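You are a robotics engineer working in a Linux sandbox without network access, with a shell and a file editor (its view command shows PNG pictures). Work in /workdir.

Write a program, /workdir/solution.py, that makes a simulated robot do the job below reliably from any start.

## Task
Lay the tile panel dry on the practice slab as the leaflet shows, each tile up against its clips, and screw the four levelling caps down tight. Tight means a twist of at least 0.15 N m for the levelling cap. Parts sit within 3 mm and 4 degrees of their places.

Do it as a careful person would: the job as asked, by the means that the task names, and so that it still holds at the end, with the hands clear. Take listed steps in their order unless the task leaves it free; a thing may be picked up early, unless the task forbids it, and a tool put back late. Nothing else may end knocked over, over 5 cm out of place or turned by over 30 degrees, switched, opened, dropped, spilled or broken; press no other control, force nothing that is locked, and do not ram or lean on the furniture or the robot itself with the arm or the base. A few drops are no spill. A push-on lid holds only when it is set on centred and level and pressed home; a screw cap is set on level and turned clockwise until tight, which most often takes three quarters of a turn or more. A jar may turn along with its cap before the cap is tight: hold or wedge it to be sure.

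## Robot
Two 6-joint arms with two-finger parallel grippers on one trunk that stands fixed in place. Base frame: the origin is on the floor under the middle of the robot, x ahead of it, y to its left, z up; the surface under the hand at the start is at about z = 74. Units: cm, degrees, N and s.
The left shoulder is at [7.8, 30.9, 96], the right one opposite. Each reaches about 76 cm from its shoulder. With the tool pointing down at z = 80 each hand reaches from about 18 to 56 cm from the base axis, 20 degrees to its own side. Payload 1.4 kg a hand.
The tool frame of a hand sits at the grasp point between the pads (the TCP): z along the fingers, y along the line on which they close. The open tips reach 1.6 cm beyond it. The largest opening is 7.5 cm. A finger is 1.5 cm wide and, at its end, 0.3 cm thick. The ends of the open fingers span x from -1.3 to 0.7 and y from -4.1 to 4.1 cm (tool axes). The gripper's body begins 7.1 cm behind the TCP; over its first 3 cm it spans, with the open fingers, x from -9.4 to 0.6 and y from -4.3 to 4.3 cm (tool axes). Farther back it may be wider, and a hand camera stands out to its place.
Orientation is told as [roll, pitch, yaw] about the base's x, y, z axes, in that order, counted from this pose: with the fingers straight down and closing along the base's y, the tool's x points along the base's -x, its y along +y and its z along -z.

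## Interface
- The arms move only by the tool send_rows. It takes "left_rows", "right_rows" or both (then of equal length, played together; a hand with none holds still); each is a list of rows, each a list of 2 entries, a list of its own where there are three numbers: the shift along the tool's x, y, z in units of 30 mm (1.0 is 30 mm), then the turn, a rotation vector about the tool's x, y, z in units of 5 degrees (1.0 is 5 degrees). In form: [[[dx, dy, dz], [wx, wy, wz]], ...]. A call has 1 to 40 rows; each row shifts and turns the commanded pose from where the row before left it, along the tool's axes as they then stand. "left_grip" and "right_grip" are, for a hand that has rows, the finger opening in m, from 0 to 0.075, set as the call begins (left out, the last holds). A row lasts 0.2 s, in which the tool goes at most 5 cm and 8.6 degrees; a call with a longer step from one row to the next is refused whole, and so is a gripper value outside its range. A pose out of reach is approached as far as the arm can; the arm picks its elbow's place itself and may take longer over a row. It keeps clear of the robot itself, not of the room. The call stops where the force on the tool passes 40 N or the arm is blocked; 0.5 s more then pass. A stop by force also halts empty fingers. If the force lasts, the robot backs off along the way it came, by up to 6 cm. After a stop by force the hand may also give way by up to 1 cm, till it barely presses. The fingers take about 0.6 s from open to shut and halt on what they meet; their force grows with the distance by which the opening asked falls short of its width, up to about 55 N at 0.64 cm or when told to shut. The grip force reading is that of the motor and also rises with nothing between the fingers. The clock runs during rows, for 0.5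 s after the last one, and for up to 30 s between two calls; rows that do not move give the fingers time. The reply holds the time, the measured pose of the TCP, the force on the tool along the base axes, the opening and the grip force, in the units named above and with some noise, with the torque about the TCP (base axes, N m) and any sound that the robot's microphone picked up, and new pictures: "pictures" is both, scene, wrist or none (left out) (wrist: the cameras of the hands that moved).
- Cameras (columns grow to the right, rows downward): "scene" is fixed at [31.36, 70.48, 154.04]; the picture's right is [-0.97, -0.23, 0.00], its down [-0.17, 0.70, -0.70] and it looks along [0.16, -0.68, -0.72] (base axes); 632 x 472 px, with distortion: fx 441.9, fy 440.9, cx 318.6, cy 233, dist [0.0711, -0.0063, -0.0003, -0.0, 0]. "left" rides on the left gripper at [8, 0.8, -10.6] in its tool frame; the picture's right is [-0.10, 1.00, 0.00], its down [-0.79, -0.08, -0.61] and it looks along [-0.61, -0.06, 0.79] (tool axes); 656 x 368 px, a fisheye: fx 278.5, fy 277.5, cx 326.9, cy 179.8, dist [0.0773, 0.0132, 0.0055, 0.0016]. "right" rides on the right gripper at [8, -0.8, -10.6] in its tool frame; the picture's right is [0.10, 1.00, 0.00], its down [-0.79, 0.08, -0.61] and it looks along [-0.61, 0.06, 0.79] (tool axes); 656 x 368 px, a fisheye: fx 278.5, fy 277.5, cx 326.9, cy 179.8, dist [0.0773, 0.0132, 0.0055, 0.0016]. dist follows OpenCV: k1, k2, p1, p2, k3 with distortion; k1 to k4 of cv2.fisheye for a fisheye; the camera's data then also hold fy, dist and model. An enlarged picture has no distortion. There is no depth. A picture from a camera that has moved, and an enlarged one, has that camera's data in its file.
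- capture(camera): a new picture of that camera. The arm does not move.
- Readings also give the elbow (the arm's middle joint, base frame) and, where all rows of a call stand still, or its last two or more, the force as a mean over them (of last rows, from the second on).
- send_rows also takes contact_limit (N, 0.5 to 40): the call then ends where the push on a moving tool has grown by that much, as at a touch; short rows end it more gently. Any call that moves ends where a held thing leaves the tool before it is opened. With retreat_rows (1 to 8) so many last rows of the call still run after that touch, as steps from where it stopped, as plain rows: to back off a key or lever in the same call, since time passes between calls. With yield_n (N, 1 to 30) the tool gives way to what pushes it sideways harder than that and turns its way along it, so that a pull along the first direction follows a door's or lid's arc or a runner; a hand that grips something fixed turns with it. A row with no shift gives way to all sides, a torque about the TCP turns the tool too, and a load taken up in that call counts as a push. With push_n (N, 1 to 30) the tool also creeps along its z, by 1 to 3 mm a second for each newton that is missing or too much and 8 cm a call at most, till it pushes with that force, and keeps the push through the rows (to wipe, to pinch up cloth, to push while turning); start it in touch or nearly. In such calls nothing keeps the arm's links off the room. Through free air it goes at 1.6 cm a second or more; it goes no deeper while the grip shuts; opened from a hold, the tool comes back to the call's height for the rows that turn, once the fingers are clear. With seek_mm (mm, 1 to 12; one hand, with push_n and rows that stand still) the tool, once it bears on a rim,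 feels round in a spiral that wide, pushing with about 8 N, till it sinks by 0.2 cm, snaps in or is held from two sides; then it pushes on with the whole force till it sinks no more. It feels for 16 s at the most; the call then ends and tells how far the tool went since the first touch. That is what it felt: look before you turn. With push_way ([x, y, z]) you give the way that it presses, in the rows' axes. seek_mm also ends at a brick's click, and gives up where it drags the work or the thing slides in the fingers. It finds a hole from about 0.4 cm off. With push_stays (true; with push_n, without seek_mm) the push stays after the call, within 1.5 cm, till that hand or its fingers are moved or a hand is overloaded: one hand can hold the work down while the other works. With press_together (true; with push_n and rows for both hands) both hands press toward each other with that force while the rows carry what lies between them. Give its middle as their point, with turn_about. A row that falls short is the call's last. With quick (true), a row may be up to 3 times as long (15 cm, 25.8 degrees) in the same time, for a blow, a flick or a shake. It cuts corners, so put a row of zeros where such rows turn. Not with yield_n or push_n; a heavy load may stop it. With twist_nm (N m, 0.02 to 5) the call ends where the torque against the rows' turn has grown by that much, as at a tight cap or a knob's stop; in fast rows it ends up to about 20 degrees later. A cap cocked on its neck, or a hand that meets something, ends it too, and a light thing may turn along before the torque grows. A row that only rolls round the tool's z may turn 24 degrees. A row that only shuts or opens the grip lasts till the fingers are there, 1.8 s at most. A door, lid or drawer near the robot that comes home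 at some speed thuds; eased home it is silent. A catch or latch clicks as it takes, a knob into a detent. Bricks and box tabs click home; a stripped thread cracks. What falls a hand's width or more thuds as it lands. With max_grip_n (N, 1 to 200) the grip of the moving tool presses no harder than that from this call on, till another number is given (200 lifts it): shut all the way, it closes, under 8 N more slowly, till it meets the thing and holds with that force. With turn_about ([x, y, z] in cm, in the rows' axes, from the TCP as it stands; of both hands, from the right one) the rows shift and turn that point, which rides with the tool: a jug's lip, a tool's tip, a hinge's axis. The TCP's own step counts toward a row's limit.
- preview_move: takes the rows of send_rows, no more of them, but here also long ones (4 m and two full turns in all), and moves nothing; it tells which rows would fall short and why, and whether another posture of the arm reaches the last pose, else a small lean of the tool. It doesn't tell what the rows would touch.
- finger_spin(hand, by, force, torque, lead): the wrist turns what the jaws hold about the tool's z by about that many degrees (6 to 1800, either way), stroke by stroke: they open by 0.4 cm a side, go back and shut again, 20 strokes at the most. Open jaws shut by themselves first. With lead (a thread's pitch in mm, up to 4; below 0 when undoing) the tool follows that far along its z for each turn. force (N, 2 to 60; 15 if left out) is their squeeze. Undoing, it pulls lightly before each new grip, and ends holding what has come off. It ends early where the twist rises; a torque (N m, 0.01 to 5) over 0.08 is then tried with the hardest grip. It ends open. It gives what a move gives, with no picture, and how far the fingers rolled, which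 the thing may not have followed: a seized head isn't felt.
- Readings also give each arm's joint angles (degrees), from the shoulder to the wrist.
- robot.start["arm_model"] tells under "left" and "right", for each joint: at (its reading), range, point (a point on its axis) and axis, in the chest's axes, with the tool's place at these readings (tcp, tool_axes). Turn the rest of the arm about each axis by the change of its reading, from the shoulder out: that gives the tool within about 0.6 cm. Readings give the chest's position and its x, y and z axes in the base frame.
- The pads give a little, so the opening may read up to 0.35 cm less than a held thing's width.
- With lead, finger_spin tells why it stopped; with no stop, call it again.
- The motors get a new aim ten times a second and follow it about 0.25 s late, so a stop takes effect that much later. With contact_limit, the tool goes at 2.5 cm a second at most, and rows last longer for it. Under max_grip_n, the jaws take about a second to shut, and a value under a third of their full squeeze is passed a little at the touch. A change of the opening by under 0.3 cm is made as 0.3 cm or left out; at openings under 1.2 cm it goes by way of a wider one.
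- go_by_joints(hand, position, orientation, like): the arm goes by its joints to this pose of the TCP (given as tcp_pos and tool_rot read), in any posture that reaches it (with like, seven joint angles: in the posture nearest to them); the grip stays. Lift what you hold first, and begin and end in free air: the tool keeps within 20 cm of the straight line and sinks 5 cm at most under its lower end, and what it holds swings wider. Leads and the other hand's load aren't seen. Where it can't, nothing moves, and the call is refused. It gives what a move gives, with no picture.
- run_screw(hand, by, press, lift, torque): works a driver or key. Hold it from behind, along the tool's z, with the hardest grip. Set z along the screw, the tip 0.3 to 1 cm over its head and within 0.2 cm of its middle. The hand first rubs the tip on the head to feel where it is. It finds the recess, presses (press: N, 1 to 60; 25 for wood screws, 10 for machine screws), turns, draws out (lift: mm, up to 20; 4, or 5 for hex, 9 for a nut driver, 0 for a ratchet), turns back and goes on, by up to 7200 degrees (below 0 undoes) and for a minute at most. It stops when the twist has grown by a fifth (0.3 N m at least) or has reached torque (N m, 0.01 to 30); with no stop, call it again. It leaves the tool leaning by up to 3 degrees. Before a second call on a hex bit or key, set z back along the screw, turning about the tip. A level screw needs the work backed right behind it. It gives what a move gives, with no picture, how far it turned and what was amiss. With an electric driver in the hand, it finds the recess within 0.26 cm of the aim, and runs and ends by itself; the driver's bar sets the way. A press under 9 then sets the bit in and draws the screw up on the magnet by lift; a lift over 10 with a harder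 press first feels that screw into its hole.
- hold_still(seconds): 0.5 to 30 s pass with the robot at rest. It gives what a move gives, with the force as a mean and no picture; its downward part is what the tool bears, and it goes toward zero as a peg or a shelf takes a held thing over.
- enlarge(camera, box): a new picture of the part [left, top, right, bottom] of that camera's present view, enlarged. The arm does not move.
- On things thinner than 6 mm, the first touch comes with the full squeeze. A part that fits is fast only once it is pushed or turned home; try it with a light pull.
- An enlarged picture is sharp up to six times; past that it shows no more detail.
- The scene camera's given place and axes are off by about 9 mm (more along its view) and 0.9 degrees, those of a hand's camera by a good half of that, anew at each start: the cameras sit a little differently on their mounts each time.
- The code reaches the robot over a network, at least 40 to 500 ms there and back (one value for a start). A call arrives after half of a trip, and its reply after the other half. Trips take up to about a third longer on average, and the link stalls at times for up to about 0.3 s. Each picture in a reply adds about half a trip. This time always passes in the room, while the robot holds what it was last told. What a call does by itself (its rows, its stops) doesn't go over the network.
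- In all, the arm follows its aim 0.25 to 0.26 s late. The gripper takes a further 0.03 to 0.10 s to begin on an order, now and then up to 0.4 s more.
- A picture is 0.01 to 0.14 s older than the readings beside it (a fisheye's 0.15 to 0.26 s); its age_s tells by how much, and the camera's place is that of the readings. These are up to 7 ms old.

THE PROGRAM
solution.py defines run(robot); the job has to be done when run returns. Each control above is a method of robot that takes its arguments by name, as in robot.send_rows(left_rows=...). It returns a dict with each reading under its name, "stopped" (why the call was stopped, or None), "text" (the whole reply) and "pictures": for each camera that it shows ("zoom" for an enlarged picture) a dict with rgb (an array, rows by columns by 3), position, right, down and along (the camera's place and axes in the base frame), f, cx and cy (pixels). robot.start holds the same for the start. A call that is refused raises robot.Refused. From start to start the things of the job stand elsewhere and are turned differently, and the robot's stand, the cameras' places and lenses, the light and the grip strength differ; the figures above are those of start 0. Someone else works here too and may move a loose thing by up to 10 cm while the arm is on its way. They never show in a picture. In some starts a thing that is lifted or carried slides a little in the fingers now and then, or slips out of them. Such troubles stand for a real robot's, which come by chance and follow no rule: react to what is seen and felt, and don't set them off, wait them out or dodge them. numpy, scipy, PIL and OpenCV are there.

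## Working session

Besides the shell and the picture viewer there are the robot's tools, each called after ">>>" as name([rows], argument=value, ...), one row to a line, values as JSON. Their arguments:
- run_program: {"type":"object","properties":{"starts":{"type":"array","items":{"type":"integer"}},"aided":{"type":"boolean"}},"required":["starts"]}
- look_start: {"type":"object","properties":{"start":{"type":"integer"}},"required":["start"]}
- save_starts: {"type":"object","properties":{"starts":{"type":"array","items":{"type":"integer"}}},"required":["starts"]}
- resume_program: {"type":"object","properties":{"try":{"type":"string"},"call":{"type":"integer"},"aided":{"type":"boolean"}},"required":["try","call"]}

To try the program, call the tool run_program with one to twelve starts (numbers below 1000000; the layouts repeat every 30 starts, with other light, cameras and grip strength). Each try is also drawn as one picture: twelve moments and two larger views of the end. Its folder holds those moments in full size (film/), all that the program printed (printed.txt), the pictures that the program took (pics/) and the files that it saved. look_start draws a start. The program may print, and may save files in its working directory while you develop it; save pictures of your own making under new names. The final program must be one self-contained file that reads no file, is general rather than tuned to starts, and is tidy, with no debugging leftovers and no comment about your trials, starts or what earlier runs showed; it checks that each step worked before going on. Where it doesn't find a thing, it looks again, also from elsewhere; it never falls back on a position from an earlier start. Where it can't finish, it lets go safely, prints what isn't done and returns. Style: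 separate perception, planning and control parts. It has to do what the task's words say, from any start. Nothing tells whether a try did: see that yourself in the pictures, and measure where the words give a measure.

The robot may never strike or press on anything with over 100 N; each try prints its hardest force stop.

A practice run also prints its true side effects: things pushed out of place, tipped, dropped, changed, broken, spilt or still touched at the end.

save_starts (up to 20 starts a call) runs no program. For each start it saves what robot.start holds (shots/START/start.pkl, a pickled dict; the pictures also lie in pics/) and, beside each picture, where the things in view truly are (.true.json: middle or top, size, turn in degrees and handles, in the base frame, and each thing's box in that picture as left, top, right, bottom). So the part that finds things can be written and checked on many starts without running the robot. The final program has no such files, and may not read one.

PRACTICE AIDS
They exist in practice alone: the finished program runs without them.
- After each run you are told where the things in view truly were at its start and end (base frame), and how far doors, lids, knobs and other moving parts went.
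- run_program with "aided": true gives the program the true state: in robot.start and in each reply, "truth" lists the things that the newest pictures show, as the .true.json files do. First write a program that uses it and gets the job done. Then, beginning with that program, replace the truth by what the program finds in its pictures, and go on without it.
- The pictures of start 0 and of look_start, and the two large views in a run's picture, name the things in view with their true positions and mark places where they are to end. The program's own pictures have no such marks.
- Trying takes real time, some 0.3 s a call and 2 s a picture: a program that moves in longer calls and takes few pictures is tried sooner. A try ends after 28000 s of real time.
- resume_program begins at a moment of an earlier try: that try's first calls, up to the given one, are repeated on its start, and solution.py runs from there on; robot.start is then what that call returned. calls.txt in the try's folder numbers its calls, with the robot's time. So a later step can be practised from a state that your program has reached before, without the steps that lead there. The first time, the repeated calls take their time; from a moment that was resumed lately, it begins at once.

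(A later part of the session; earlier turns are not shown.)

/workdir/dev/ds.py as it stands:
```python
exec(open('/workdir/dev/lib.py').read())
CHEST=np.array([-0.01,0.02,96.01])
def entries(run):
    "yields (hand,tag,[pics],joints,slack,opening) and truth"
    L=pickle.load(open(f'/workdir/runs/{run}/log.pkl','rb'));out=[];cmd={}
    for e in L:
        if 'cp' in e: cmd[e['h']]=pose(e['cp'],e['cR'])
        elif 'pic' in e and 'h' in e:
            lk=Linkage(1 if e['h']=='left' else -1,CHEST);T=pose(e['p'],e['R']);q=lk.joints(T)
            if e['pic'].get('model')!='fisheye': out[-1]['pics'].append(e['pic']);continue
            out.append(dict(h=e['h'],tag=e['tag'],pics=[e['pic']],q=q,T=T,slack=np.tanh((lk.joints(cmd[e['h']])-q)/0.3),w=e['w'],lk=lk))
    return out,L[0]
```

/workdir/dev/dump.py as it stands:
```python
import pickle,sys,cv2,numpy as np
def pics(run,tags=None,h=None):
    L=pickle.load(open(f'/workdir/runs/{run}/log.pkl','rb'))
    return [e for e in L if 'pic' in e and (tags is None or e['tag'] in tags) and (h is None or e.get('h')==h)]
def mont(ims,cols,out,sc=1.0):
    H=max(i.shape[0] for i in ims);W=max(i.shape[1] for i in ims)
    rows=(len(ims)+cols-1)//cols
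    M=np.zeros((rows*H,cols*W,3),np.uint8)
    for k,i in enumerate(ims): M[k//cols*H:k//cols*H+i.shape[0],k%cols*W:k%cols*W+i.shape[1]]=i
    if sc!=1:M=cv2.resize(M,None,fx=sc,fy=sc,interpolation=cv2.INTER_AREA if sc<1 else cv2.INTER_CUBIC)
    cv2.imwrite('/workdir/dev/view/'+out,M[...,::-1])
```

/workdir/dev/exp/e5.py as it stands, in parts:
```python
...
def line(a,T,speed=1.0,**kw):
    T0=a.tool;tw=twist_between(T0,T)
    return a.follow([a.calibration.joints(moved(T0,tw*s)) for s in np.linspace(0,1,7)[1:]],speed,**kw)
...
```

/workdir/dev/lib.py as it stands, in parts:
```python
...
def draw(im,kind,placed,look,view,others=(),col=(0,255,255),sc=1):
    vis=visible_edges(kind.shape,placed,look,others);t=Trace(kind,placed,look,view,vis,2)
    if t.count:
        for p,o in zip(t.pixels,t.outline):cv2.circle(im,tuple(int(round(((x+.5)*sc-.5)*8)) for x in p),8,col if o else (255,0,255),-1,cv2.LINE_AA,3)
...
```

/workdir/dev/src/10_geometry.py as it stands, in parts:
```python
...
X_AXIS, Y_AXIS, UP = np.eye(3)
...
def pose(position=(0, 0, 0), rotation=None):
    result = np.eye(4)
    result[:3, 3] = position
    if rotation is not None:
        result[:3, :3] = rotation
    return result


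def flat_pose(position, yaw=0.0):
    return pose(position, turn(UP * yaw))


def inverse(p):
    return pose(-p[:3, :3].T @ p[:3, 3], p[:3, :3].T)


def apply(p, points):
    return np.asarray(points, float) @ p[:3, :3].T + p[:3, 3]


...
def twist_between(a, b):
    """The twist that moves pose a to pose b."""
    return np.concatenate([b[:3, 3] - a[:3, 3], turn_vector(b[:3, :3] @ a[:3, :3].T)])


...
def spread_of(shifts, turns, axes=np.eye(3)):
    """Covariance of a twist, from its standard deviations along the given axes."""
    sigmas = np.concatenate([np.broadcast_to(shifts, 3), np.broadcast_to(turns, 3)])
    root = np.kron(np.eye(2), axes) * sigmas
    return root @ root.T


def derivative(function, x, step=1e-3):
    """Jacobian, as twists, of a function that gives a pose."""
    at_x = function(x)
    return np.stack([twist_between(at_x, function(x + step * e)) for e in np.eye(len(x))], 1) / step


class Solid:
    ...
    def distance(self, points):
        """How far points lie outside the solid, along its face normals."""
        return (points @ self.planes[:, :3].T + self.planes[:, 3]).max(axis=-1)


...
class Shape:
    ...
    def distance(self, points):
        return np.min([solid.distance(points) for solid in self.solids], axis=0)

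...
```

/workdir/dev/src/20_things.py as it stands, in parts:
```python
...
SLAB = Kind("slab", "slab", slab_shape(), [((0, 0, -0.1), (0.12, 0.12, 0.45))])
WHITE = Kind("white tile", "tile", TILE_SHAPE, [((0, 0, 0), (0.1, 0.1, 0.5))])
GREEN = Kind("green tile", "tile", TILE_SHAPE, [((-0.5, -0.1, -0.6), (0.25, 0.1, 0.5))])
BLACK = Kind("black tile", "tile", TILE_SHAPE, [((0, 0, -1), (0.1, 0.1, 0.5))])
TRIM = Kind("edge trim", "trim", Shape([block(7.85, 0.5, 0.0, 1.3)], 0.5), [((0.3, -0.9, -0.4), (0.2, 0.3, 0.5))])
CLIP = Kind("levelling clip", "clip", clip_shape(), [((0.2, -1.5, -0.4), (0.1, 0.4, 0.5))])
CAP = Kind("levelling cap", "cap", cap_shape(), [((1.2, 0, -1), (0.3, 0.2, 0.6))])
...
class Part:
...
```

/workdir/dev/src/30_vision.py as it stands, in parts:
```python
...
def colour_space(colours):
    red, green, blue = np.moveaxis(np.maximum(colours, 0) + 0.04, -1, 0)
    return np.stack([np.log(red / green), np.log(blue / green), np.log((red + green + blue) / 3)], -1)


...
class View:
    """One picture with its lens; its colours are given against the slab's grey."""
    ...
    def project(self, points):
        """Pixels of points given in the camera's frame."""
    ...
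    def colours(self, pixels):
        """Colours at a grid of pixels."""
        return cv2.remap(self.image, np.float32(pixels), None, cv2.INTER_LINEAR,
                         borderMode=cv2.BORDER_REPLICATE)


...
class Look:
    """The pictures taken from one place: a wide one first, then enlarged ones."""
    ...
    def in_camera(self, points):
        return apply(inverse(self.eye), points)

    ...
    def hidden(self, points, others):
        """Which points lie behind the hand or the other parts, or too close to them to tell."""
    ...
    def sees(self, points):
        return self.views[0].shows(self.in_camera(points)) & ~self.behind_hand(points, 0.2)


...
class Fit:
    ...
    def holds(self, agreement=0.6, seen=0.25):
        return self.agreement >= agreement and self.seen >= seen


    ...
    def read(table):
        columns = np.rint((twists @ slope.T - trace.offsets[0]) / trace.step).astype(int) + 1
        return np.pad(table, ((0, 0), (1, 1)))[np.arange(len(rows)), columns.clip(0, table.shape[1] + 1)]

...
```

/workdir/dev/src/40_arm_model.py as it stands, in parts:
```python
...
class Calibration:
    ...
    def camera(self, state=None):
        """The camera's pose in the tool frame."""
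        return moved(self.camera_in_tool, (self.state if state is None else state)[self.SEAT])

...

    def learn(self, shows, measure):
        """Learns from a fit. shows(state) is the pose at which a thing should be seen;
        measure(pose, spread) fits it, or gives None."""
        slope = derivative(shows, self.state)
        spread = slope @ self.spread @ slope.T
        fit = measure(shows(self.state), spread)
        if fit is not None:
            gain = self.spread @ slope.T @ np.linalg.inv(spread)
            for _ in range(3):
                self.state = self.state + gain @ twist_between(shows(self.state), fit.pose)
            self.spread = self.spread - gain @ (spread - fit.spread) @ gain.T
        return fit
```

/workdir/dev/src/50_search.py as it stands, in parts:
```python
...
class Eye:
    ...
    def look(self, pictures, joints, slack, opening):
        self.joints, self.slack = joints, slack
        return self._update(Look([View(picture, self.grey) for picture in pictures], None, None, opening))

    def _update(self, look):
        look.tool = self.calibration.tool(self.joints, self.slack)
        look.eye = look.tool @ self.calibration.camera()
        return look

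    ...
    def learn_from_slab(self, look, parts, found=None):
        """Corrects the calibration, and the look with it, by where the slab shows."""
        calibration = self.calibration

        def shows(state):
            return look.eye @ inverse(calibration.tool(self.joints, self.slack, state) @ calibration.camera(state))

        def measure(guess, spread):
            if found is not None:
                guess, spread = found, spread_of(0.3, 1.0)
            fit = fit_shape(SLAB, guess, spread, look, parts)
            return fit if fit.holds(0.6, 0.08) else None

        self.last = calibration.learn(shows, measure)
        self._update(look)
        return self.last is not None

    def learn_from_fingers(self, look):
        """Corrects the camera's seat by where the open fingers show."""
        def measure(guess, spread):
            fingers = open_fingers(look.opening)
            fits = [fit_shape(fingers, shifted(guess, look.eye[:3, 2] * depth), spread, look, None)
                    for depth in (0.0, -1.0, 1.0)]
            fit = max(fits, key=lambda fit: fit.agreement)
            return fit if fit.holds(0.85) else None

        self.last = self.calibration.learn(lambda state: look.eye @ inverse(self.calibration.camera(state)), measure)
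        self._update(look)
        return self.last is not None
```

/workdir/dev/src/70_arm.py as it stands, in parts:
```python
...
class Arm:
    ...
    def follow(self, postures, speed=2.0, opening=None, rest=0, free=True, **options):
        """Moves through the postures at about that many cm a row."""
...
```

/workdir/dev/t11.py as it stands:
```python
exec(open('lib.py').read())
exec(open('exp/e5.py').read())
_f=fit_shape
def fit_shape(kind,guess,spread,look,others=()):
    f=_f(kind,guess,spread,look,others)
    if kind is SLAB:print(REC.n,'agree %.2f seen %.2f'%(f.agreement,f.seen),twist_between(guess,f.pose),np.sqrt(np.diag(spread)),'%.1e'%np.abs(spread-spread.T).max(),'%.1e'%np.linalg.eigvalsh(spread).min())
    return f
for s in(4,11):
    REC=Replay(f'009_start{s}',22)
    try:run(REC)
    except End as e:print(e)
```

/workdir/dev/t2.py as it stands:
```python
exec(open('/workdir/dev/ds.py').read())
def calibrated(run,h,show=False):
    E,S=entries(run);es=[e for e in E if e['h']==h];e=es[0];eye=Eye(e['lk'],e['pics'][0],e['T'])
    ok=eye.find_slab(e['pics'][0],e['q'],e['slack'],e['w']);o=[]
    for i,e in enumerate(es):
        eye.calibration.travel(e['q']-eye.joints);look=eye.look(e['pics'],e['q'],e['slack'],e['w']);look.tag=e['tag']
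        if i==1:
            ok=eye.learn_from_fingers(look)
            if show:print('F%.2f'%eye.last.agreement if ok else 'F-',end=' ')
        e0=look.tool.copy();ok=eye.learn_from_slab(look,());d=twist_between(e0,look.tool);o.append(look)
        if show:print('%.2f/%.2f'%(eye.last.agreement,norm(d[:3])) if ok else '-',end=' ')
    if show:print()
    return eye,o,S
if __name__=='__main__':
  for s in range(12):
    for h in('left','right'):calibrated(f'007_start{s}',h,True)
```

```bash
cd /workdir/dev
python3 - <<'E'
s=open('src/40_arm_model.py').read()
i=s.index("    def learn(self, shows, measure):")
s=s[:i]+'''    def learn(self, shows, measure, doubt):
        """Learns from a fit. shows(state) is the pose at which a thing should be seen;
        measure(pose, spread) fits it, or gives None; doubt is the spread of one picture alone."""
        slope, expected = derivative(shows, self.state), shows(self.state)
        spread = slope @ self.spread @ slope.T + doubt
        fit = measure(expected, spread)
        if fit is None:
            return None
        misfit = twist_between(expected, fit.pose)
        surprise = misfit @ np.linalg.solve(spread, misfit) / 20
        if surprise > 1:
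            self.spread[self.REST, self.REST] += np.diag(self.REST_SIGMAS ** 2) * surprise
            spread = slope @ self.spread @ slope.T + doubt * surprise
        gain = self.spread @ slope.T @ np.linalg.inv(spread)
        self.state = self.state + gain @ misfit
        self.state += gain @ (slope @ gain @ misfit - twist_between(expected, shows(self.state)))
        self.spread = self.spread - gain @ (spread - fit.spread) @ gain.T
        return fit
'''
open('src/40_arm_model.py','w').write(s)
s=open('src/50_search.py').read()
s=s.replace("""        self.last = calibration.learn(shows, measure)
        self._update(look)
        return self.last is not None
""","""        doubt = spread_of(0.02, 0.04, look.eye[:3, :3])
        fit = calibration.learn(shows, measure, doubt)
        self.last = fit  # DEV
        if fit is not None:
            look.eye = inverse(fit.pose) @ look.eye
            look.tool = look.eye @ inverse(calibration.camera())
        return fit is not None
""")
s=s.replace("""        self.last = self.calibration.learn(lambda state: look.eye @ inverse(self.calibration.camera(state)), measure)
        self._update(look)
        return self.last is not None
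""","""        fit = self.calibration.learn(lambda state: look.eye @ inverse(self.calibration.camera(state)), measure,
                                     spread_of(0.01, 0.05))
        self.last = fit  # DEV
        self._update(look)
        return fit is not None
""")
s=s.replace("spread_of(0.02, 0.04, look.eye[:3, :3])","spread_of(0.02, 0.04)")
open('src/50_search.py','w').write(s)
E
python3 t11.py 2>&1 | grep -v "1.2 1.2\|0.4 0.4"| cut -c1-110 | head -30; python3 t2.py
```

```text
3 agree 1.00 seen 0.82 [ 0.  0. -0.  0. -0.  0.] [0.3 0.3 0.3 1.  1.  1. ] 0.0e+00 9.0e-02
True
True
7 agree 0.98 seen 0.74 [-0.16  0.28  0.07  0.15  0.    0.07] [0.25 0.25 0.17 0.17 0.17 0.15] 1.8e-15 6.4e-03
8 agree 0.99 seen 0.73 [-0.1  -0.13 -0.07 -0.07  0.11 -0.06] [0.03 0.03 0.03 0.08 0.08 0.07] 1.6e-16 8.6e-04
9 agree 0.99 seen 0.73 [-0.02 -0.02 -0.01 -0.02  0.04 -0.04] [0.03 0.03 0.03 0.07 0.07 0.07] 1.4e-16 9.1e-04
11 agree 0.99 seen 0.73 [ 0.07  0.08  0.05  0.06 -0.1   0.04] [0.04 0.04 0.03 0.06 0.07 0.07] 2.9e-16 7.1e-04
14 agree 0.00 seen 0.00 [0. 0. 0. 0. 0. 0.] [0.53 0.56 0.42 0.6  0.44 1.23] 1.1e-14 5.0e-03
15 agree 0.00 seen 0.00 [0. 0. 0. 0. 0. 0.] [0.53 0.56 0.42 0.6  0.44 1.23] 1.1e-14 5.0e-03
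16 agree 0.00 seen 0.00 [0. 0. 0. 0. 0. 0.] [0.53 0.56 0.42 0.6  0.44 1.23] 1.1e-14 5.0e-03
18 agree 0.00 seen 0.00 [0. 0. 0. 0. 0. 0.] [0.53 0.56 0.42 0.6  0.44 1.23] 1.1e-14 5.0e-03
21 agree 0.00 seen 0.00 [0. 0. 0. 0. 0. 0.] [0.57 0.67 1.07 0.83 0.81 0.8 ] 1.7e-14 1.1e-02
22 agree 0.00 seen 0.00 [0. 0. 0. 0. 0. 0.] [0.57 0.67 1.07 0.83 0.81 0.8 ] 1.7e-14 1.1e-02
end
3 agree 0.94 seen 0.89 [-0. -0.  0. -0.  0. -0.] [0.3 0.3 0.3 1.  1.  1. ] 0.0e+00 9.0e-02
True
True
7 agree 0.92 seen 0.70 [-0.53  0.56 -0.24  0.41 -0.41  0.1 ] [0.37 0.17 0.17 0.19 0.18 0.19] 1.4e-15 6.9e-03
8 agree 0.48 seen 0.70 [-0.1  -0.07 -0.08 -0.17 -0.11  0.13] [0.03 0.03 0.03 0.08 0.08 0.07] 4.0e-16 9.2e-04
9 agree 0.35 seen 0.70 [-0.17 -0.05 -0.12 -0.2   0.02  0.15] [0.03 0.03 0.03 0.08 0.08 0.07] 4.0e-16 9.2e-04
11 agree 0.54 seen 0.70 [-0.15 -0.09 -0.05 -0.19 -0.06  0.19] [0.04 0.04 0.03 0.08 0.09 0.08] 3.7e-16 1.0e-03
13 agree 0.60 seen 0.32 [-0.1  -0.27 -0.08 -0.64 -0.06  0.08] [0.12 0.14 0.1  0.24 0.24 0.16] 9.2e-16 6.6e-03
14 agree 0.89 seen 0.32 [-0.1  -0.28  0.12 -0.12 -0.17 -0.19] [0.12 0.14 0.1  0.24 0.24 0.16] 9.2e-16 6.6e-03
15 agree 0.89 seen 0.32 [-0.01  0.01  0.05  0.1  -0.01 -0.15] [0.03 0.03 0.03 0.12 0.11 0.08] 1.4e-16 8.2e-04
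17 agree 0.89 seen 0.32 [-0.   -0.03 -0.03 -0.02 -0.    0.06] [0.04 0.04 0.03 0.1  0.1  0.09] 1.6e-16 8.1e-04
19 agree 0.90 seen 0.75 [ 0.19 -0.34  0.   -0.04 -0.1  -1.  ] [0.14 0.12 0.07 0.21 0.28 0.17] 6.5e-16 2.4e-03
20 agree 0.60 seen 0.75 [-0.09  0.18 -0.04  0.1  -0.07  0.21] [0.04 0.04 0.04 0.08 0.09 0.08] 1.8e-16 1.3e-03
21 agree 0.38 seen 0.75 [-0.02  0.2  -0.02  0.17 -0.04  0.13] [0.04 0.04 0.04 0.08 0.09 0.08] 1.8e-16 1.3e-03
end
1.00/0.00 F0.99 0.99/1.11 0.99/0.06 0.98/0.07 0.98/0.09 1.00/0.17 1.00/0.19 1.00/0.10 1.00/0.06 1.00/0.11 
0.99/0.00 F0.99 0.87/1.73 0.99/0.10 1.00/0.14 1.00/0.05 1.00/0.21 0.98/0.13 0.99/0.09 1.00/0.08 - 
0.99/0.00 F1.00 0.81/0.38 1.00/0.02 0.90/0.14 0.99/0.04 0.97/0.19 1.00/0.10 1.00/0.05 0.98/0.06 0.98/0.09 
0.97/0.06 F0.99 0.90/0.18 0.99/0.12 1.00/0.10 0.99/0.06 1.00/0.19 0.93/0.06 1.00/0.13 0.98/0.11 0.93/0.06 
0.99/0.04 F0.97 0.80/0.19 1.00/0.09 0.90/0.14 1.00/0.07 0.96/0.15 0.99/0.18 1.00/0.07 0.98/0.15 0.99/0.07 
0.99/0.01 F0.99 0.73/1.13 0.98/0.31 1.00/0.15 1.00/0.06 0.99/0.07 1.00/0.09 1.00/0.11 1.00/0.05 0.92/0.05 
1.00/0.00 F1.00 1.00/0.15 1.00/0.13 0.96/0.08 0.98/0.09 0.99/0.12 1.00/0.12 1.00/0.08 0.99/0.06 1.00/0.04 
0.89/0.00 F0.98 0.89/0.30 0.87/0.06 0.97/0.11 0.97/0.06 0.93/0.18 0.77/0.06 0.92/0.11 0.95/0.10 0.70/0.06 
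0.97/0.01 F0.98 0.90/0.56 1.00/0.02 0.91/0.06 0.97/0.08 1.00/0.14 1.00/0.09 1.00/0.09 1.00/0.04 1.00/0.04 
1.00/0.01 F0.98 0.94/0.35 0.97/0.14 1.00/0.10 1.00/0.03 0.99/0.04 0.93/0.05 0.99/0.06 1.00/0.10 0.93/0.07 
1.00/0.05 F0.98 0.98/0.44 1.00/0.17 0.92/0.23 0.99/0.04 1.00/0.32 1.00/0.15 1.00/0.15 1.00/0.03 0.99/0.10 
0.96/0.01 F1.00 0.95/0.15 0.98/0.10 0.95/0.10 1.00/0.06 1.00/0.19 0.99/0.13 0.98/0.17 1.00/0.17 - 
0.98/0.03 F0.99 0.73/0.37 1.00/0.09 0.95/0.11 1.00/0.03 1.00/0.06 0.99/0.02 1.00/0.13 1.00/0.09 1.00/0.05 
1.00/0.00 F1.00 0.75/0.33 1.00/0.18 0.84/0.62 1.00/0.24 - - - 0.99/0.45 - 
1.00/0.00 F1.00 0.93/0.20 0.96/0.02 0.98/0.14 0.96/0.08 0.99/0.19 1.00/0.12 1.00/0.06 1.00/0.03 0.84/0.07 
0.97/0.02 F0.98 0.82/0.66 0.98/0.25 1.00/0.08 1.00/0.06 0.99/0.27 0.91/0.17 0.98/0.12 1.00/0.17 - 
1.00/0.01 F0.96 0.81/0.61 0.99/0.18 0.95/0.15 0.98/0.09 1.00/0.15 1.00/0.17 1.00/0.06 1.00/0.14 0.86/0.12 
0.96/0.00 F0.99 0.91/0.47 0.92/0.10 0.84/0.13 1.00/0.04 0.98/0.30 0.86/0.09 0.97/0.17 0.98/0.06 - 
0.97/0.00 F1.00 0.80/0.21 0.97/0.06 0.93/0.15 0.97/0.06 0.98/0.19 0.98/0.11 1.00/0.03 1.00/0.14 1.00/0.11 
0.96/0.00 F1.00 0.90/0.50 0.89/0.29 1.00/0.10 1.00/0.08 0.89/0.05 0.75/0.07 0.89/0.12 0.96/0.13 - 
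0.99/0.00 F1.00 0.94/0.75 1.00/0.08 0.95/0.11 0.95/0.05 0.98/0.12 0.98/0.08 1.00/0.02 0.98/0.08 0.99/0.12 
0.95/0.00 F0.99 0.89/0.88 0.90/0.24 0.97/0.07 0.98/0.09 0.93/0.28 0.82/0.12 0.91/0.18 0.96/0.17 0.68/0.06 
1.00/0.00 F1.00 1.00/0.24 1.00/0.10 0.91/0.11 0.98/0.06 1.00/0.18 1.00/0.08 1.00/0.08 1.00/0.01 1.00/0.01 
0.93/0.00 F0.99 0.89/0.96 0.88/0.15 0.99/0.05 0.98/0.07 0.96/0.13 0.79/0.03 0.96/0.04 0.96/0.02 0.81/0.15 
```

```bash
cd /workdir/dev; python3 - <<'E'
s=open('src/40_arm_model.py').read()
s=s.replace("""    def learn(self, shows, measure, doubt):""","""    def unsettle(self, factor):
        self.spread[self.REST, self.REST] += np.diag(self.REST_SIGMAS ** 2) * factor

    def learn(self, shows, measure, doubt):""")
s=s.replace("self.spread[self.REST, self.REST] += np.diag(self.REST_SIGMAS ** 2) * surprise","self.unsettle(surprise)")
open('src/40_arm_model.py','w').write(s)
s=open('src/50_search.py').read()
s=s.replace("""            fit = fit_shape(SLAB, guess, spread, look, parts)
            return fit if fit.holds(0.6, 0.08) else None
""","""            fit = fit_shape(SLAB, guess, spread, look, parts)
            if fit.seen > 0.08 and fit.agreement < 0.85:
                wider = fit_shape(SLAB, guess, spread + spread_of(0.3, 0.5), look, parts)
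                if wider.agreement > fit.agreement + 0.1:
                    fit = wider
            return fit if fit.holds(0.6, 0.08) else None
""")
open('src/50_search.py','w').write(s)
E
python3 - <<'E'
import json,glob,pickle
for s in (0,6):
    d=json.load(open(glob.glob(f'/workdir/shots/{s}/pics/*scene.true.json')[0]));print(type(d), d if s==0 and len(str(d))<600 else str(d)[:700])
L=pickle.load(open('/workdir/runs/007_start0/log.pkl','rb'));print(L[0].keys()); print(str(L[0].get('truth'))[:500])
print([ (e.get('h'),e.get('tag')) for e in L if 'pic' in e])
E
cat exp/e4.py
```

```text
<class 'dict'> {'time_s': 0.0, 'things': [{'name': 'black brick tile', 'centre': [42.3, -33.3, 75.7], 'size': [10.0, 5.0, 1.0], 'yaw': -1.0, 'tilt': 0, 'foot_top_z': [75.2, 76.2], 'box': [345, 165, 383, 183]}, {'name': 'white brick tile', 'centre': [44.3, 30.4, 75.7], 'size': [10.0, 5.0, 1.0], 'yaw': -1.0, 'tilt': 0, 'foot_top_z': [75.2, 76.2], 'box': [270, 360, 315, 392]}, {'name': 'white brick tile', 'centre': [57.1, 38.3, 75.7], 'size': [10.0, 5.0, 1.0], 'yaw': 1.0, 'tilt': 0, 'foot_top_z': [75.2, 76.2], 'box': [187, 379, 251, 420]}, {'name': 'white brick tile', 'centre': [39.3, -42.2, 75.7], 'size': [10.0, 5.0, 1.0], 'yaw': -36.0, 'tilt': 0, 'foot_top_z': [75.2, 76.2], 'box': [361, 146, 397, 169]}, {'n
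<class 'dict'> {'time_s': 0.0, 'things': [{'name': 'black brick tile', 'centre': [44.3, -28.0, 75.7], 'size': [10.0, 5.0, 1.0], 'yaw': -2.0, 'tilt': 0, 'foot_top_z': [75.2, 76.2], 'box': [348, 338, 402, 382]}, {'name': 'white brick tile', 'centre': [44.3, 36.0, 75.7], 'size': [10.0, 5.0, 1.0], 'yaw': 0.0, 'tilt': 0, 'foot_top_z': [75.2, 76.2], 'box': [228, 141, 270, 168]}, {'name': 'white brick tile', 'centre': [57.0, 44.0, 75.7], 'size': [10.0, 5.0, 1.0], 'yaw': 2.0, 'tilt': 0, 'foot_top_z': [75.2, 76.2], 'box': [258, 107, 298, 133]}, {'name': 'white brick tile', 'centre': [39.5, -39.7, 75.7], 'size': [10.0, 5.0, 1.0], 'yaw': -122.0, 'tilt': 12, 'foot_top_z': [74.0, 77.4]}, {'name': 'green brick tile', 'c
dict_keys(['tag', 'S', 'start'])
None
[('left', 'first'), ('left', 'cal'), ('left', 'tips'), ('left', 'cal'), ('left', 'cal'), ('left', 'tips'), ('left', 'cal'), ('left', 'board'), ('left', 'board'), ('left', 'board'), ('left', 'board'), ('left', 'near'), ('left', 'nearz'), ('right', 'first'), ('right', 'cal'), ('right', 'tips'), ('right', 'cal'), ('right', 'cal'), ('right', 'tips'), ('right', 'cal'), ('right', 'board'), ('right', 'board'), ('right', 'board'), ('right', 'board'), ('right', 'near'), ('right', 'nearz'), (None, 'scene')]
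def look_pose(a,tgt,yaw,tilt,roll,dist):
    R=toolR(yaw,tilt,roll);look=R@np.array([-0.37,0,0.93]);tgt=np.array(tgt,float)
    for i in range(60):
        p=tgt-look*dist-R@np.array([8,0,-10.6]);q,d=a.k.ik(p,R)
        if d<50.2 and q[3]<85: break
        tgt[:2]+=0.5*(a.k.base[:2]-tgt[:2])/np.linalg.norm(a.k.base[:2]-tgt[:2])
    return p,R
def run(robot):
    A={h:Arm(robot,h) for h in ('left','right')}
    tr=[t for t in robot.start['truth'] if 'cap' in t['name']][0]['centre']
    S=np.array([tr[0]-12,tr[1]-41,76.2])
    LOG.append(dict(tag='S',S=S,start={k:v for k,v in robot.start.items()}))
    for h,a in A.items():
        if abs(a.p[1])<35: a.go((28,42*a.k.sg,96),toolR(0,0),step=4.5,still=0)
    for h,a in A.items():
        g=a.k.sg
        a.go((36,12*g,97),toolR(-20*g,10),step=4.5,still=2);a.pic('first')
        for i,(yaw,tilt,roll,dist) in enumerate([(-30,10,0,24),(-85,0,12,20),(45,15,-10,22),(0,28,0,19)]):
            a.go(*look_pose(a,S+[0,3*g,0],yaw*g,tilt,roll*g,dist),step=4,turn=8,still=2,grip=3 if i==2 else 7.5);a.pic('cal')
            if i in(0,2):a.pic('tips',[225,60,430,265])
        for dx,dy,tilt in ((3,26,10),(3,38,10),(-13,38,0),(-13,26,0)):
            a.go(*look_pose(a,S+[dx+3*(tilt>0),dy*g,-1],0,tilt,0,30),step=4,turn=8,still=2);a.pic('board')
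        if h=='left':
            a.go(*look_pose(a,S+[14,21,-1],-10,25,0,19),step=4,turn=8,still=2);a.pic('near');a.pic('nearz',[215,0,440,225])
        else:
            a.go(*look_pose(a,S+[-1,-40,-1],-40,10,0,19),step=4,turn=8,still=2);a.pic('near');a.pic('nearz',[215,0,440,225])
        a.go((28,42*g,96),toolR(0,0),step=4.5,turn=8,still=0)
    r=robot.capture(camera='scene');LOG.append(dict(tag='scene',pic=r['pictures']['scene']))
    save()
```

```bash
cd /workdir/dev; cat > truth.py <<'E'
import json
KN={'black brick tile':BLACK,'white brick tile':WHITE,'green brick tile':GREEN,'levelling clip':CLIP,'edge trim':TRIM,'levelling cap':CAP}
def things(s):return json.load(open(glob.glob(f'/workdir/shots/{s%30}/pics/*scene.true.json')[0]))['things']
def slab_at(s):
    c=[t for t in things(s) if 'cap' in t['name']][0]['centre'];return np.array([round(c[0]-12),round(c[1]-41),76.2])
def true_parts(s):
    S=slab_at(s);o=[]
    for t in things(s):
        k=KN[t['name']];h={'tile':1.0,'clip':3.2,'trim':1.3,'cap':3.4}[k.sort]
        p=Part(k,flat_pose(np.array(t['centre'])-S-UP*h/2,t['yaw']));p.tilt=t['tilt'];p.t=t;o.append(p)
    if 'caps' not in o:
        for dy in(7,14,21):
            pass
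    return o
E
python3 - <<'E'
exec(open('lib.py').read());exec(open('truth.py').read())
for s in range(30):
    P=true_parts(s)
    print(s,slab_at(s)[:2],[(p.kind.name[:11],p.tilt,(p.pose[:2,3]).round(0).tolist(),p.t['foot_top_z']) for p in P if p.tilt>2 or p.t['foot_top_z'][0]<75])
E
```

```text
0 [55. -2.] []
1 [50.  3.] []
2 [55. -6.] []
3 [49.  4.] [('white tile', 12, [-11.0, -44.0], [74.0, 77.2])]
4 [50. -1.] []
5 [52. -2.] []
6 [55.  4.] [('white tile', 12, [-16.0, -44.0], [74.0, 77.4]), ('edge trim', 90, [7.0, -48.0], [74.0, 75.0])]
7 [55. -1.] []
8 [ 50. -11.] []
9 [ 50. -12.] []
10 [55. -6.] []
11 [45.  4.] [('green tile', 19, [-19.0, 21.0], [74.0, 76.7])]
12 [55.  9.] []
13 [50.  4.] []
14 [ 47. -12.] [('levelling c', 39, [-2.0, -44.0], [73.9, 78.7])]
15 [55.  4.] []
16 [45. -1.] [('white tile', 12, [-9.0, -44.0], [74.0, 77.4])]
17 [ 49. -12.] []
18 [52.  4.] [('levelling c', 25, [-2.0, -45.0], [73.9, 78.7])]
19 [50. -6.] [('levelling c', 34, [-5.0, -44.0], [73.9, 79.0])]
20 [47. -7.] [('levelling c', 30, [4.0, -44.0], [73.9, 78.9])]
21 [50.  8.] []
22 [51. -7.] []
23 [55.  4.] []
24 [45.  4.] []
25 [49. -2.] [('white tile', 13, [-13.0, -43.0], [74.0, 77.4])]
26 [55. -6.] [('white tile', 18, [-14.0, -44.0], [74.0, 77.0]), ('levelling c', 35, [0.0, -45.0], [73.9, 78.3])]
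27 [45.  4.] []
28 [50.  4.] [('levelling c', 31, [-1.0, -44.0], [73.9, 79.0])]
29 [49.  4.] [('levelling c', 27, [0.0, -45.0], [74.0, 78.2])]
```

```bash
cd /workdir/dev; cat > mkcal.py <<'E'
__name__='x'
exec(open('t2.py').read());exec(open('truth.py').read())
import pickle
out={}
for s in range(12):
    for h in('left','right'):
        if (s,h)==(6,'right'):continue
        eye,looks,S=calibrated(f'007_start{s}',h)
        for l in looks:
            if l.tag in('board','near','first'):
                out.setdefault(s,[]).append(dict(h=h,tag=l.tag,eye=l.eye,tool=l.tool,w=l.opening,grey=eye.grey))
pickle.dump(out,open('cal3.pkl','wb'))
E
python3 mkcal.py; cat > ds2.py <<'E'
exec(open('/workdir/dev/ds.py').read());exec(open('/workdir/dev/truth.py').read())
CAL=pickle.load(open('/workdir/dev/cal3.pkl','rb'))
def survey(s):
    E,_=entries(f'007_start{s}');E=[e for e in E if e['tag'] in('board','near','first') and (s,e['h'])!=(6,'right')];o=[]
    for e,c in zip(E,CAL[s]):
        l=Look([View(p,c['grey']) for p in e['pics']],c['eye'],c['tool'],c['w']);l.tag=c['tag'];l.h=c['h'];o.append(l)
    return o
E
cat > t12.py <<'E'
exec(open('ds2.py').read())
F={}
rng=np.random.default_rng(0)
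def surf(kind):
    if kind.sort=='tile':return np.c_[rng.uniform(-1.7,1.7,60),rng.uniform(-4,4,60),np.ones(60)]
    if kind.sort=='trim':return np.c_[rng.uniform(-6,6,60),rng.uniform(-.1,.1,60),np.ones(60)*1.0]
    if kind.sort=='clip':return np.c_[rng.uniform(-.9,.9,60),rng.uniform(-1.2,1.2,60),np.ones(60)*.2]
    return np.c_[rng.uniform(-.7,.7,60),rng.uniform(-.7,.7,60),rng.uniform(.5,2.5,60)]
for s in range(12):
    P=true_parts(s)
    for l in survey(s):
        v=l.views[0]
        def add(n,pts):
            pts=pts[l.sees(pts)]
            if len(pts)>20:F.setdefault(n,[]).append(colour_space(v.colours(v.project(l.in_camera(pts))[None])[0]))
        for p in P:
            if p.tilt<2:add(p.kind.name,apply(p.pose,surf(p.kind)))
        add('slab',np.c_[rng.uniform(-10,10,60),rng.uniform(-16,16,60),np.zeros(60)])
        for sg in(1,-1):
            pts=np.c_[rng.uniform(-17,12,300),sg*rng.uniform(21,42,300),-np.ones(300)]
            d=np.min([p.kind.shape.distance(apply(inverse(p.pose),pts)) for p in P],0);add('board',pts[(d>2)&(pts[:,0]<8)&~l.hidden(pts,P)])
            add('table',np.c_[rng.uniform(-22,-14,60),rng.uniform(-15,15,60),-2.2*np.ones(60)])
        add('cloth',np.c_[rng.uniform(-15,5,60),rng.uniform(50,58,60),-1.5*np.ones(60)])
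import matplotlib;matplotlib.use('Agg');import matplotlib.pyplot as plt
fig,ax=plt.subplots(1,3,figsize=(18,7));C=dict(zip(['black tile','white tile','green tile','levelling clip','edge trim','levelling cap','slab','board','table','cloth'],['k','c','g','y','m','r','b','tan','brown','orange']))
for n,f in F.items():
    f=np.concatenate(f);f=f[rng.permutation(len(f))[:1200]]
    for a,(i,j) in zip(ax,((0,1),(0,2),(1,2))):a.plot(f[:,i],f[:,j],'.',ms=2,c=C[n],label=n)
    print(n,np.percentile(f,[3,50,97],axis=0).T.round(2).tolist())
ax[0].legend(markerscale=6);plt.tight_layout();plt.savefig('view/a.png',dpi=75)
E
python3 t12.py
```

```text
Traceback (most recent call last):
  File "/workdir/dev/t12.py", line 24, in <module>
    import matplotlib;matplotlib.use('Agg');import matplotlib.pyplot as plt
    ^^^^^^^^^^^^^^^^^
ModuleNotFoundError: No module named 'matplotlib'
```

```bash
cd /workdir/dev; python3 - <<'E'
s=open('t12.py').read()
s=s[:s.index('import matplotlib')]+'''
C=dict(zip(['black tile','white tile','green tile','levelling clip','edge trim','levelling cap','slab','board','table','cloth'],[(0,0,0),(0,220,220),(0,150,0),(220,220,0),(255,0,255),(255,0,0),(0,0,255),(190,160,120),(110,60,30),(255,140,0)]))
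R=[(-.9,1.9),(-2.4,.6),(-2.2,.8)];ims=[]
for i,j in((0,1),(0,2),(1,2)):
    im=np.full((500,450,3),255,np.uint8);px=lambda a,b:(int((a-R[i][0])/(R[i][1]-R[i][0])*450),int(500-(b-R[j][0])/(R[j][1]-R[j][0])*500))
    for g in np.arange(-2,2,.5):
        cv2.line(im,px(g,-9),px(g,9),(225,)*3 if g else (120,)*3);cv2.line(im,px(-9,g),px(9,g),(225,)*3 if g else (120,)*3)
    for n in ['table','board','cloth','slab']+list(C)[:6]:
        f=np.concatenate(F[n]);f=f[rng.permutation(len(f))[:700]]
        for p in f:cv2.circle(im,px(p[i],p[j]),1,C[n],-1)
        if (i,j)==(0,1):print(n,np.percentile(f,[3,25,50,75,97],axis=0).T.round(2).tolist())
    ims.append(im)
mont(ims,3,'a.png')
'''
open('t12.py','w').write(s)
E
python3 t12.py
```

```text
table [[0.08, 0.15, 0.2, 0.23, 0.3], [-0.17, -0.12, -0.09, -0.07, -0.02], [-0.96, -0.8, -0.67, -0.47, -0.12]]
board [[-0.28, 0.15, 0.18, 0.19, 0.32], [-0.63, -0.34, -0.31, -0.26, -0.03], [-0.87, -0.46, -0.34, -0.19, 0.13]]
cloth [[0.18, 0.48, 0.52, 0.55, 0.6], [-0.58, -0.5, -0.44, -0.37, -0.1], [-0.91, -0.61, -0.52, -0.44, -0.12]]
slab [[-0.01, -0.0, -0.0, 0.0, 0.01], [-0.01, -0.0, 0.0, 0.01, 0.03], [-0.42, -0.04, 0.02, 0.07, 0.17]]
black tile [[-0.0, 0.01, 0.03, 0.16, 0.2], [-0.34, -0.25, -0.02, 0.01, 0.04], [-1.53, -0.83, -0.67, -0.39, -0.02]]
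white tile [[-0.03, 0.01, 0.02, 0.1, 0.31], [-0.34, -0.14, -0.04, -0.03, 0.03], [-1.27, -0.37, 0.08, 0.17, 0.3]]
green tile [[-0.41, -0.33, -0.27, 0.05, 0.22], [-0.33, -0.17, -0.11, -0.1, -0.06], [-1.32, -0.67, -0.57, -0.48, -0.16]]
levelling clip [[0.18, 0.21, 0.23, 0.27, 0.33], [-2.08, -1.53, -1.23, -0.95, -0.36], [-1.08, -0.76, -0.51, -0.37, -0.19]]
edge trim [[0.14, 0.18, 0.2, 0.23, 0.39], [-0.94, -0.42, -0.34, -0.29, -0.09], [-0.94, -0.56, -0.37, -0.24, -0.09]]
levelling cap [[0.42, 0.96, 1.02, 1.07, 1.16], [-0.34, -0.21, -0.17, -0.14, -0.08], [-1.38, -1.03, -0.89, -0.76, -0.61]]
```

View /workdir/dev/view/a.png

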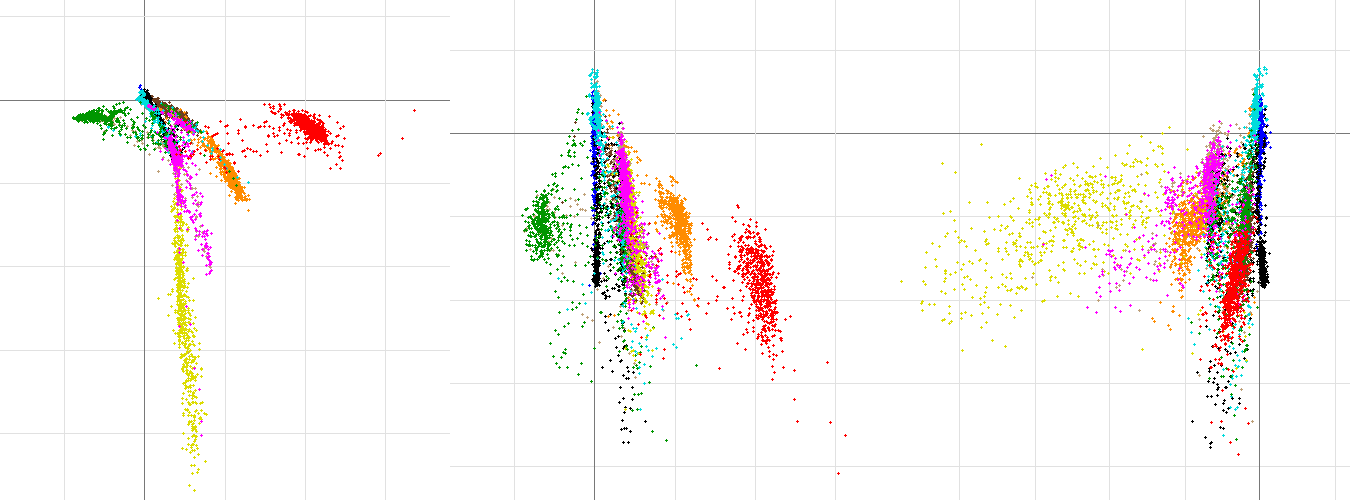

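```bash
cd /workdir/dev; sed -i "s/t\['yaw'\]));p.tilt/t['yaw']+90));p.tilt/" truth.py; python3 - <<'E'
s=open('truth.py').read()
s=s.replace("round(c[1]-41),76.2])","round(c[1]-41),76.2]) if s%30==0 else slab2(s)")
s=s.replace("    if 'caps' not in o:\n        for dy in(7,14,21):\n            pass\n","")
s+='''
def slab2(s):
    T=[t['centre'] for t in things(s) if 'tile' in t['name'] and t['centre'][1]>5]
    return np.array(max(([x,y,76.2] for x in(45,50,55) for y in range(-11,10,5)),key=lambda S:sum(any(abs(c[0]-S[0]-dx)+abs(c[1]-S[1]-dy)<.3 for c in T) for dx in(2,-10.7) for dy in(24,32,40))))
'''
open('truth.py','w').write(s)
E
python3 t12.py; cat > t13.py <<'E'
exec(open('ds2.py').read())
print([slab_at(s)[:2].astype(int).tolist() for s in range(30)])
ims=[]
for s,i in((3,7),(3,9),(5,7),(5,1)):
    l=survey(s)[i];im=img(l.views[0]);P=true_parts(s)
    #for p in P:draw(im,p.kind,p.pose,l,l.views[0])
    ims.append(im)
mont(ims,2,'b.png')
E
python3 t13.py
```

```text
table [[0.08, 0.15, 0.2, 0.23, 0.3], [-0.17, -0.12, -0.09, -0.07, -0.02], [-0.96, -0.8, -0.67, -0.47, -0.12]]
board [[-0.36, 0.03, 0.17, 0.19, 0.23], [-0.73, -0.34, -0.3, -0.12, -0.02], [-0.93, -0.46, -0.28, -0.15, 0.21]]
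cloth [[0.29, 0.49, 0.52, 0.56, 0.6], [-0.57, -0.5, -0.44, -0.38, -0.2], [-0.89, -0.61, -0.52, -0.44, -0.24]]
slab [[-0.01, -0.0, -0.0, 0.0, 0.01], [-0.01, -0.0, 0.0, 0.01, 0.03], [-0.42, -0.05, 0.03, 0.07, 0.17]]
black tile [[-0.24, 0.01, 0.02, 0.04, 0.21], [-0.36, -0.05, -0.01, 0.01, 0.04], [-1.18, -0.78, -0.55, -0.23, 0.13]]
white tile [[-0.27, 0.01, 0.02, 0.03, 0.57], [-0.5, -0.09, -0.03, -0.02, 0.04], [-0.9, -0.28, 0.1, 0.16, 0.3]]
green tile [[-0.41, -0.34, -0.29, 0.02, 0.58], [-0.51, -0.13, -0.1, -0.09, 0.0], [-0.91, -0.63, -0.53, -0.4, 0.13]]
levelling clip [[-0.0, 0.18, 0.21, 0.24, 0.32], [-2.0, -1.35, -0.93, -0.31, 0.0], [-1.17, -0.65, -0.39, -0.24, 0.06]]
edge trim [[0.02, 0.16, 0.2, 0.22, 0.31], [-0.79, -0.59, -0.38, -0.14, -0.02], [-0.97, -0.56, -0.39, -0.27, -0.05]]
levelling cap [[0.22, 0.46, 1.0, 1.06, 1.12], [-0.3, -0.21, -0.17, -0.14, -0.07], [-1.21, -1.01, -0.87, -0.73, -0.45]]
[[55, -2], [45, -11], [55, -6], [45, -11], [50, -1], [45, -11], [55, 4], [55, -1], [50, -11], [45, -11], [55, -6], [45, 4], [55, 9], [50, 4], [45, -11], [55, 4], [45, -1], [45, -11], [45, -11], [50, -6], [45, -11], [45, -11], [45, -11], [55, 4], [45, 4], [45, -11], [55, -6], [45, 4], [50, 4], [45, -11]]
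```

View /workdir/dev/view/b.png

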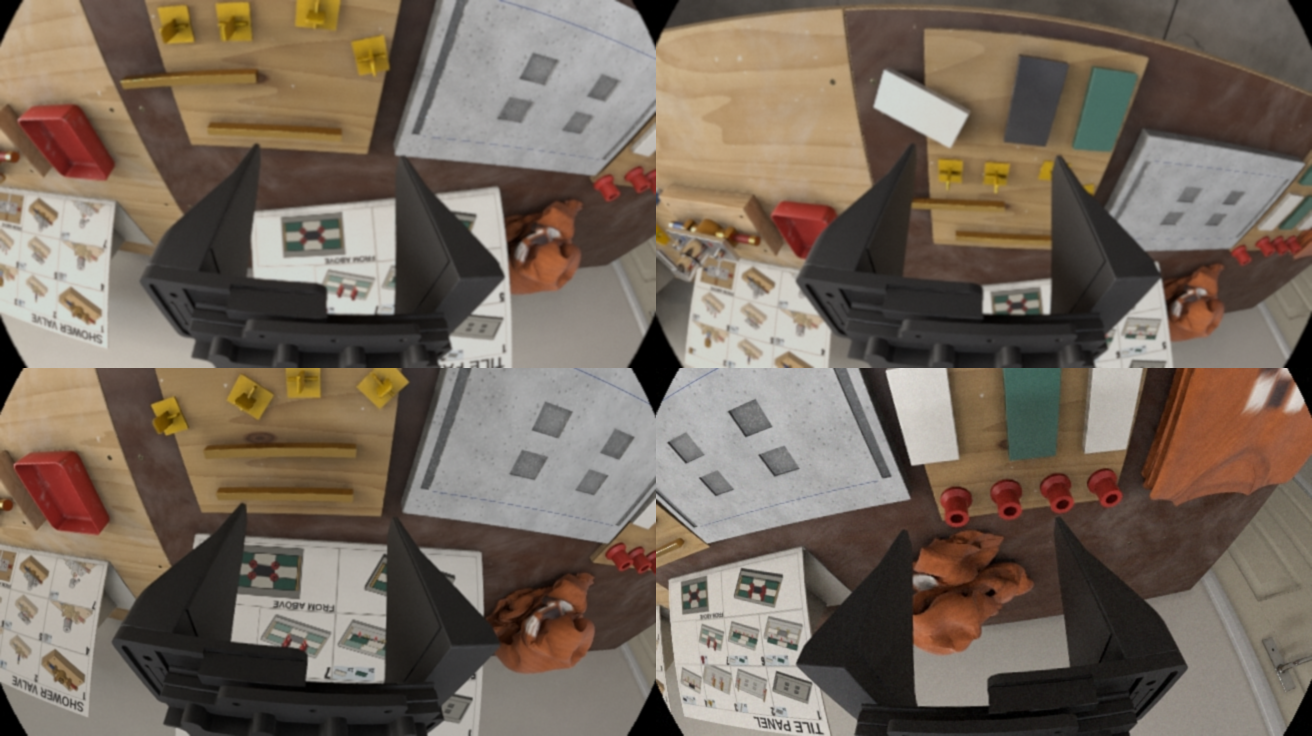

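```bash
cd /workdir/dev; python3 - <<'E'
s=open('truth.py').read()
s=s.replace("np.array([round(c[0]-12),round(c[1]-41),76.2]) if s%30==0 else slab2(s)","np.array([c[0]-12,c[1]-41,76.2])")
s=s[:s.index("\ndef slab2")]
open('truth.py','w').write(s)
E
python3 t12.py; cat > t13.py <<'E'
exec(open('ds2.py').read())
ims=[]
for s in(0,3,6,7,9,11):
    l=[l for l in survey(s) if l.tag=='near' and l.h=='right']
    if l:ims.append(img(l[0].views[1]))
mont(ims,3,'b.png',0.7)
E
python3 t13.py
```

```text
table [[0.08, 0.15, 0.2, 0.23, 0.3], [-0.17, -0.12, -0.09, -0.07, -0.02], [-0.96, -0.8, -0.67, -0.47, -0.12]]
board [[0.15, 0.17, 0.18, 0.19, 0.21], [-0.38, -0.35, -0.33, -0.3, -0.24], [-0.73, -0.27, -0.19, -0.13, -0.0]]
cloth [[0.17, 0.48, 0.52, 0.56, 0.6], [-0.57, -0.5, -0.44, -0.37, -0.09], [-0.88, -0.61, -0.52, -0.44, -0.1]]
slab [[-0.01, -0.0, -0.0, 0.0, 0.01], [-0.01, -0.0, 0.0, 0.0, 0.02], [-0.4, -0.04, 0.03, 0.07, 0.17]]
black tile [[-0.01, 0.01, 0.02, 0.02, 0.06], [-0.07, -0.01, 0.01, 0.02, 0.04], [-0.9, -0.8, -0.69, -0.4, 0.05]]
white tile [[-0.03, 0.01, 0.02, 0.02, 0.05], [-0.06, -0.03, -0.03, -0.02, 0.04], [-0.06, 0.09, 0.15, 0.2, 0.33]]
green tile [[-0.42, -0.35, -0.32, -0.29, -0.06], [-0.16, -0.11, -0.1, -0.09, -0.06], [-0.76, -0.62, -0.55, -0.47, -0.17]]
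levelling clip [[0.17, 0.21, 0.22, 0.25, 0.33], [-2.03, -1.46, -1.21, -0.93, -0.36], [-1.09, -0.66, -0.46, -0.32, -0.14]]
edge trim [[0.13, 0.18, 0.21, 0.22, 0.35], [-0.85, -0.6, -0.54, -0.33, -0.22], [-0.81, -0.49, -0.38, -0.27, -0.05]]
levelling cap [[0.43, 0.95, 1.03, 1.07, 1.17], [-0.29, -0.2, -0.17, -0.13, -0.07], [-1.37, -1.04, -0.89, -0.77, -0.6]]
```

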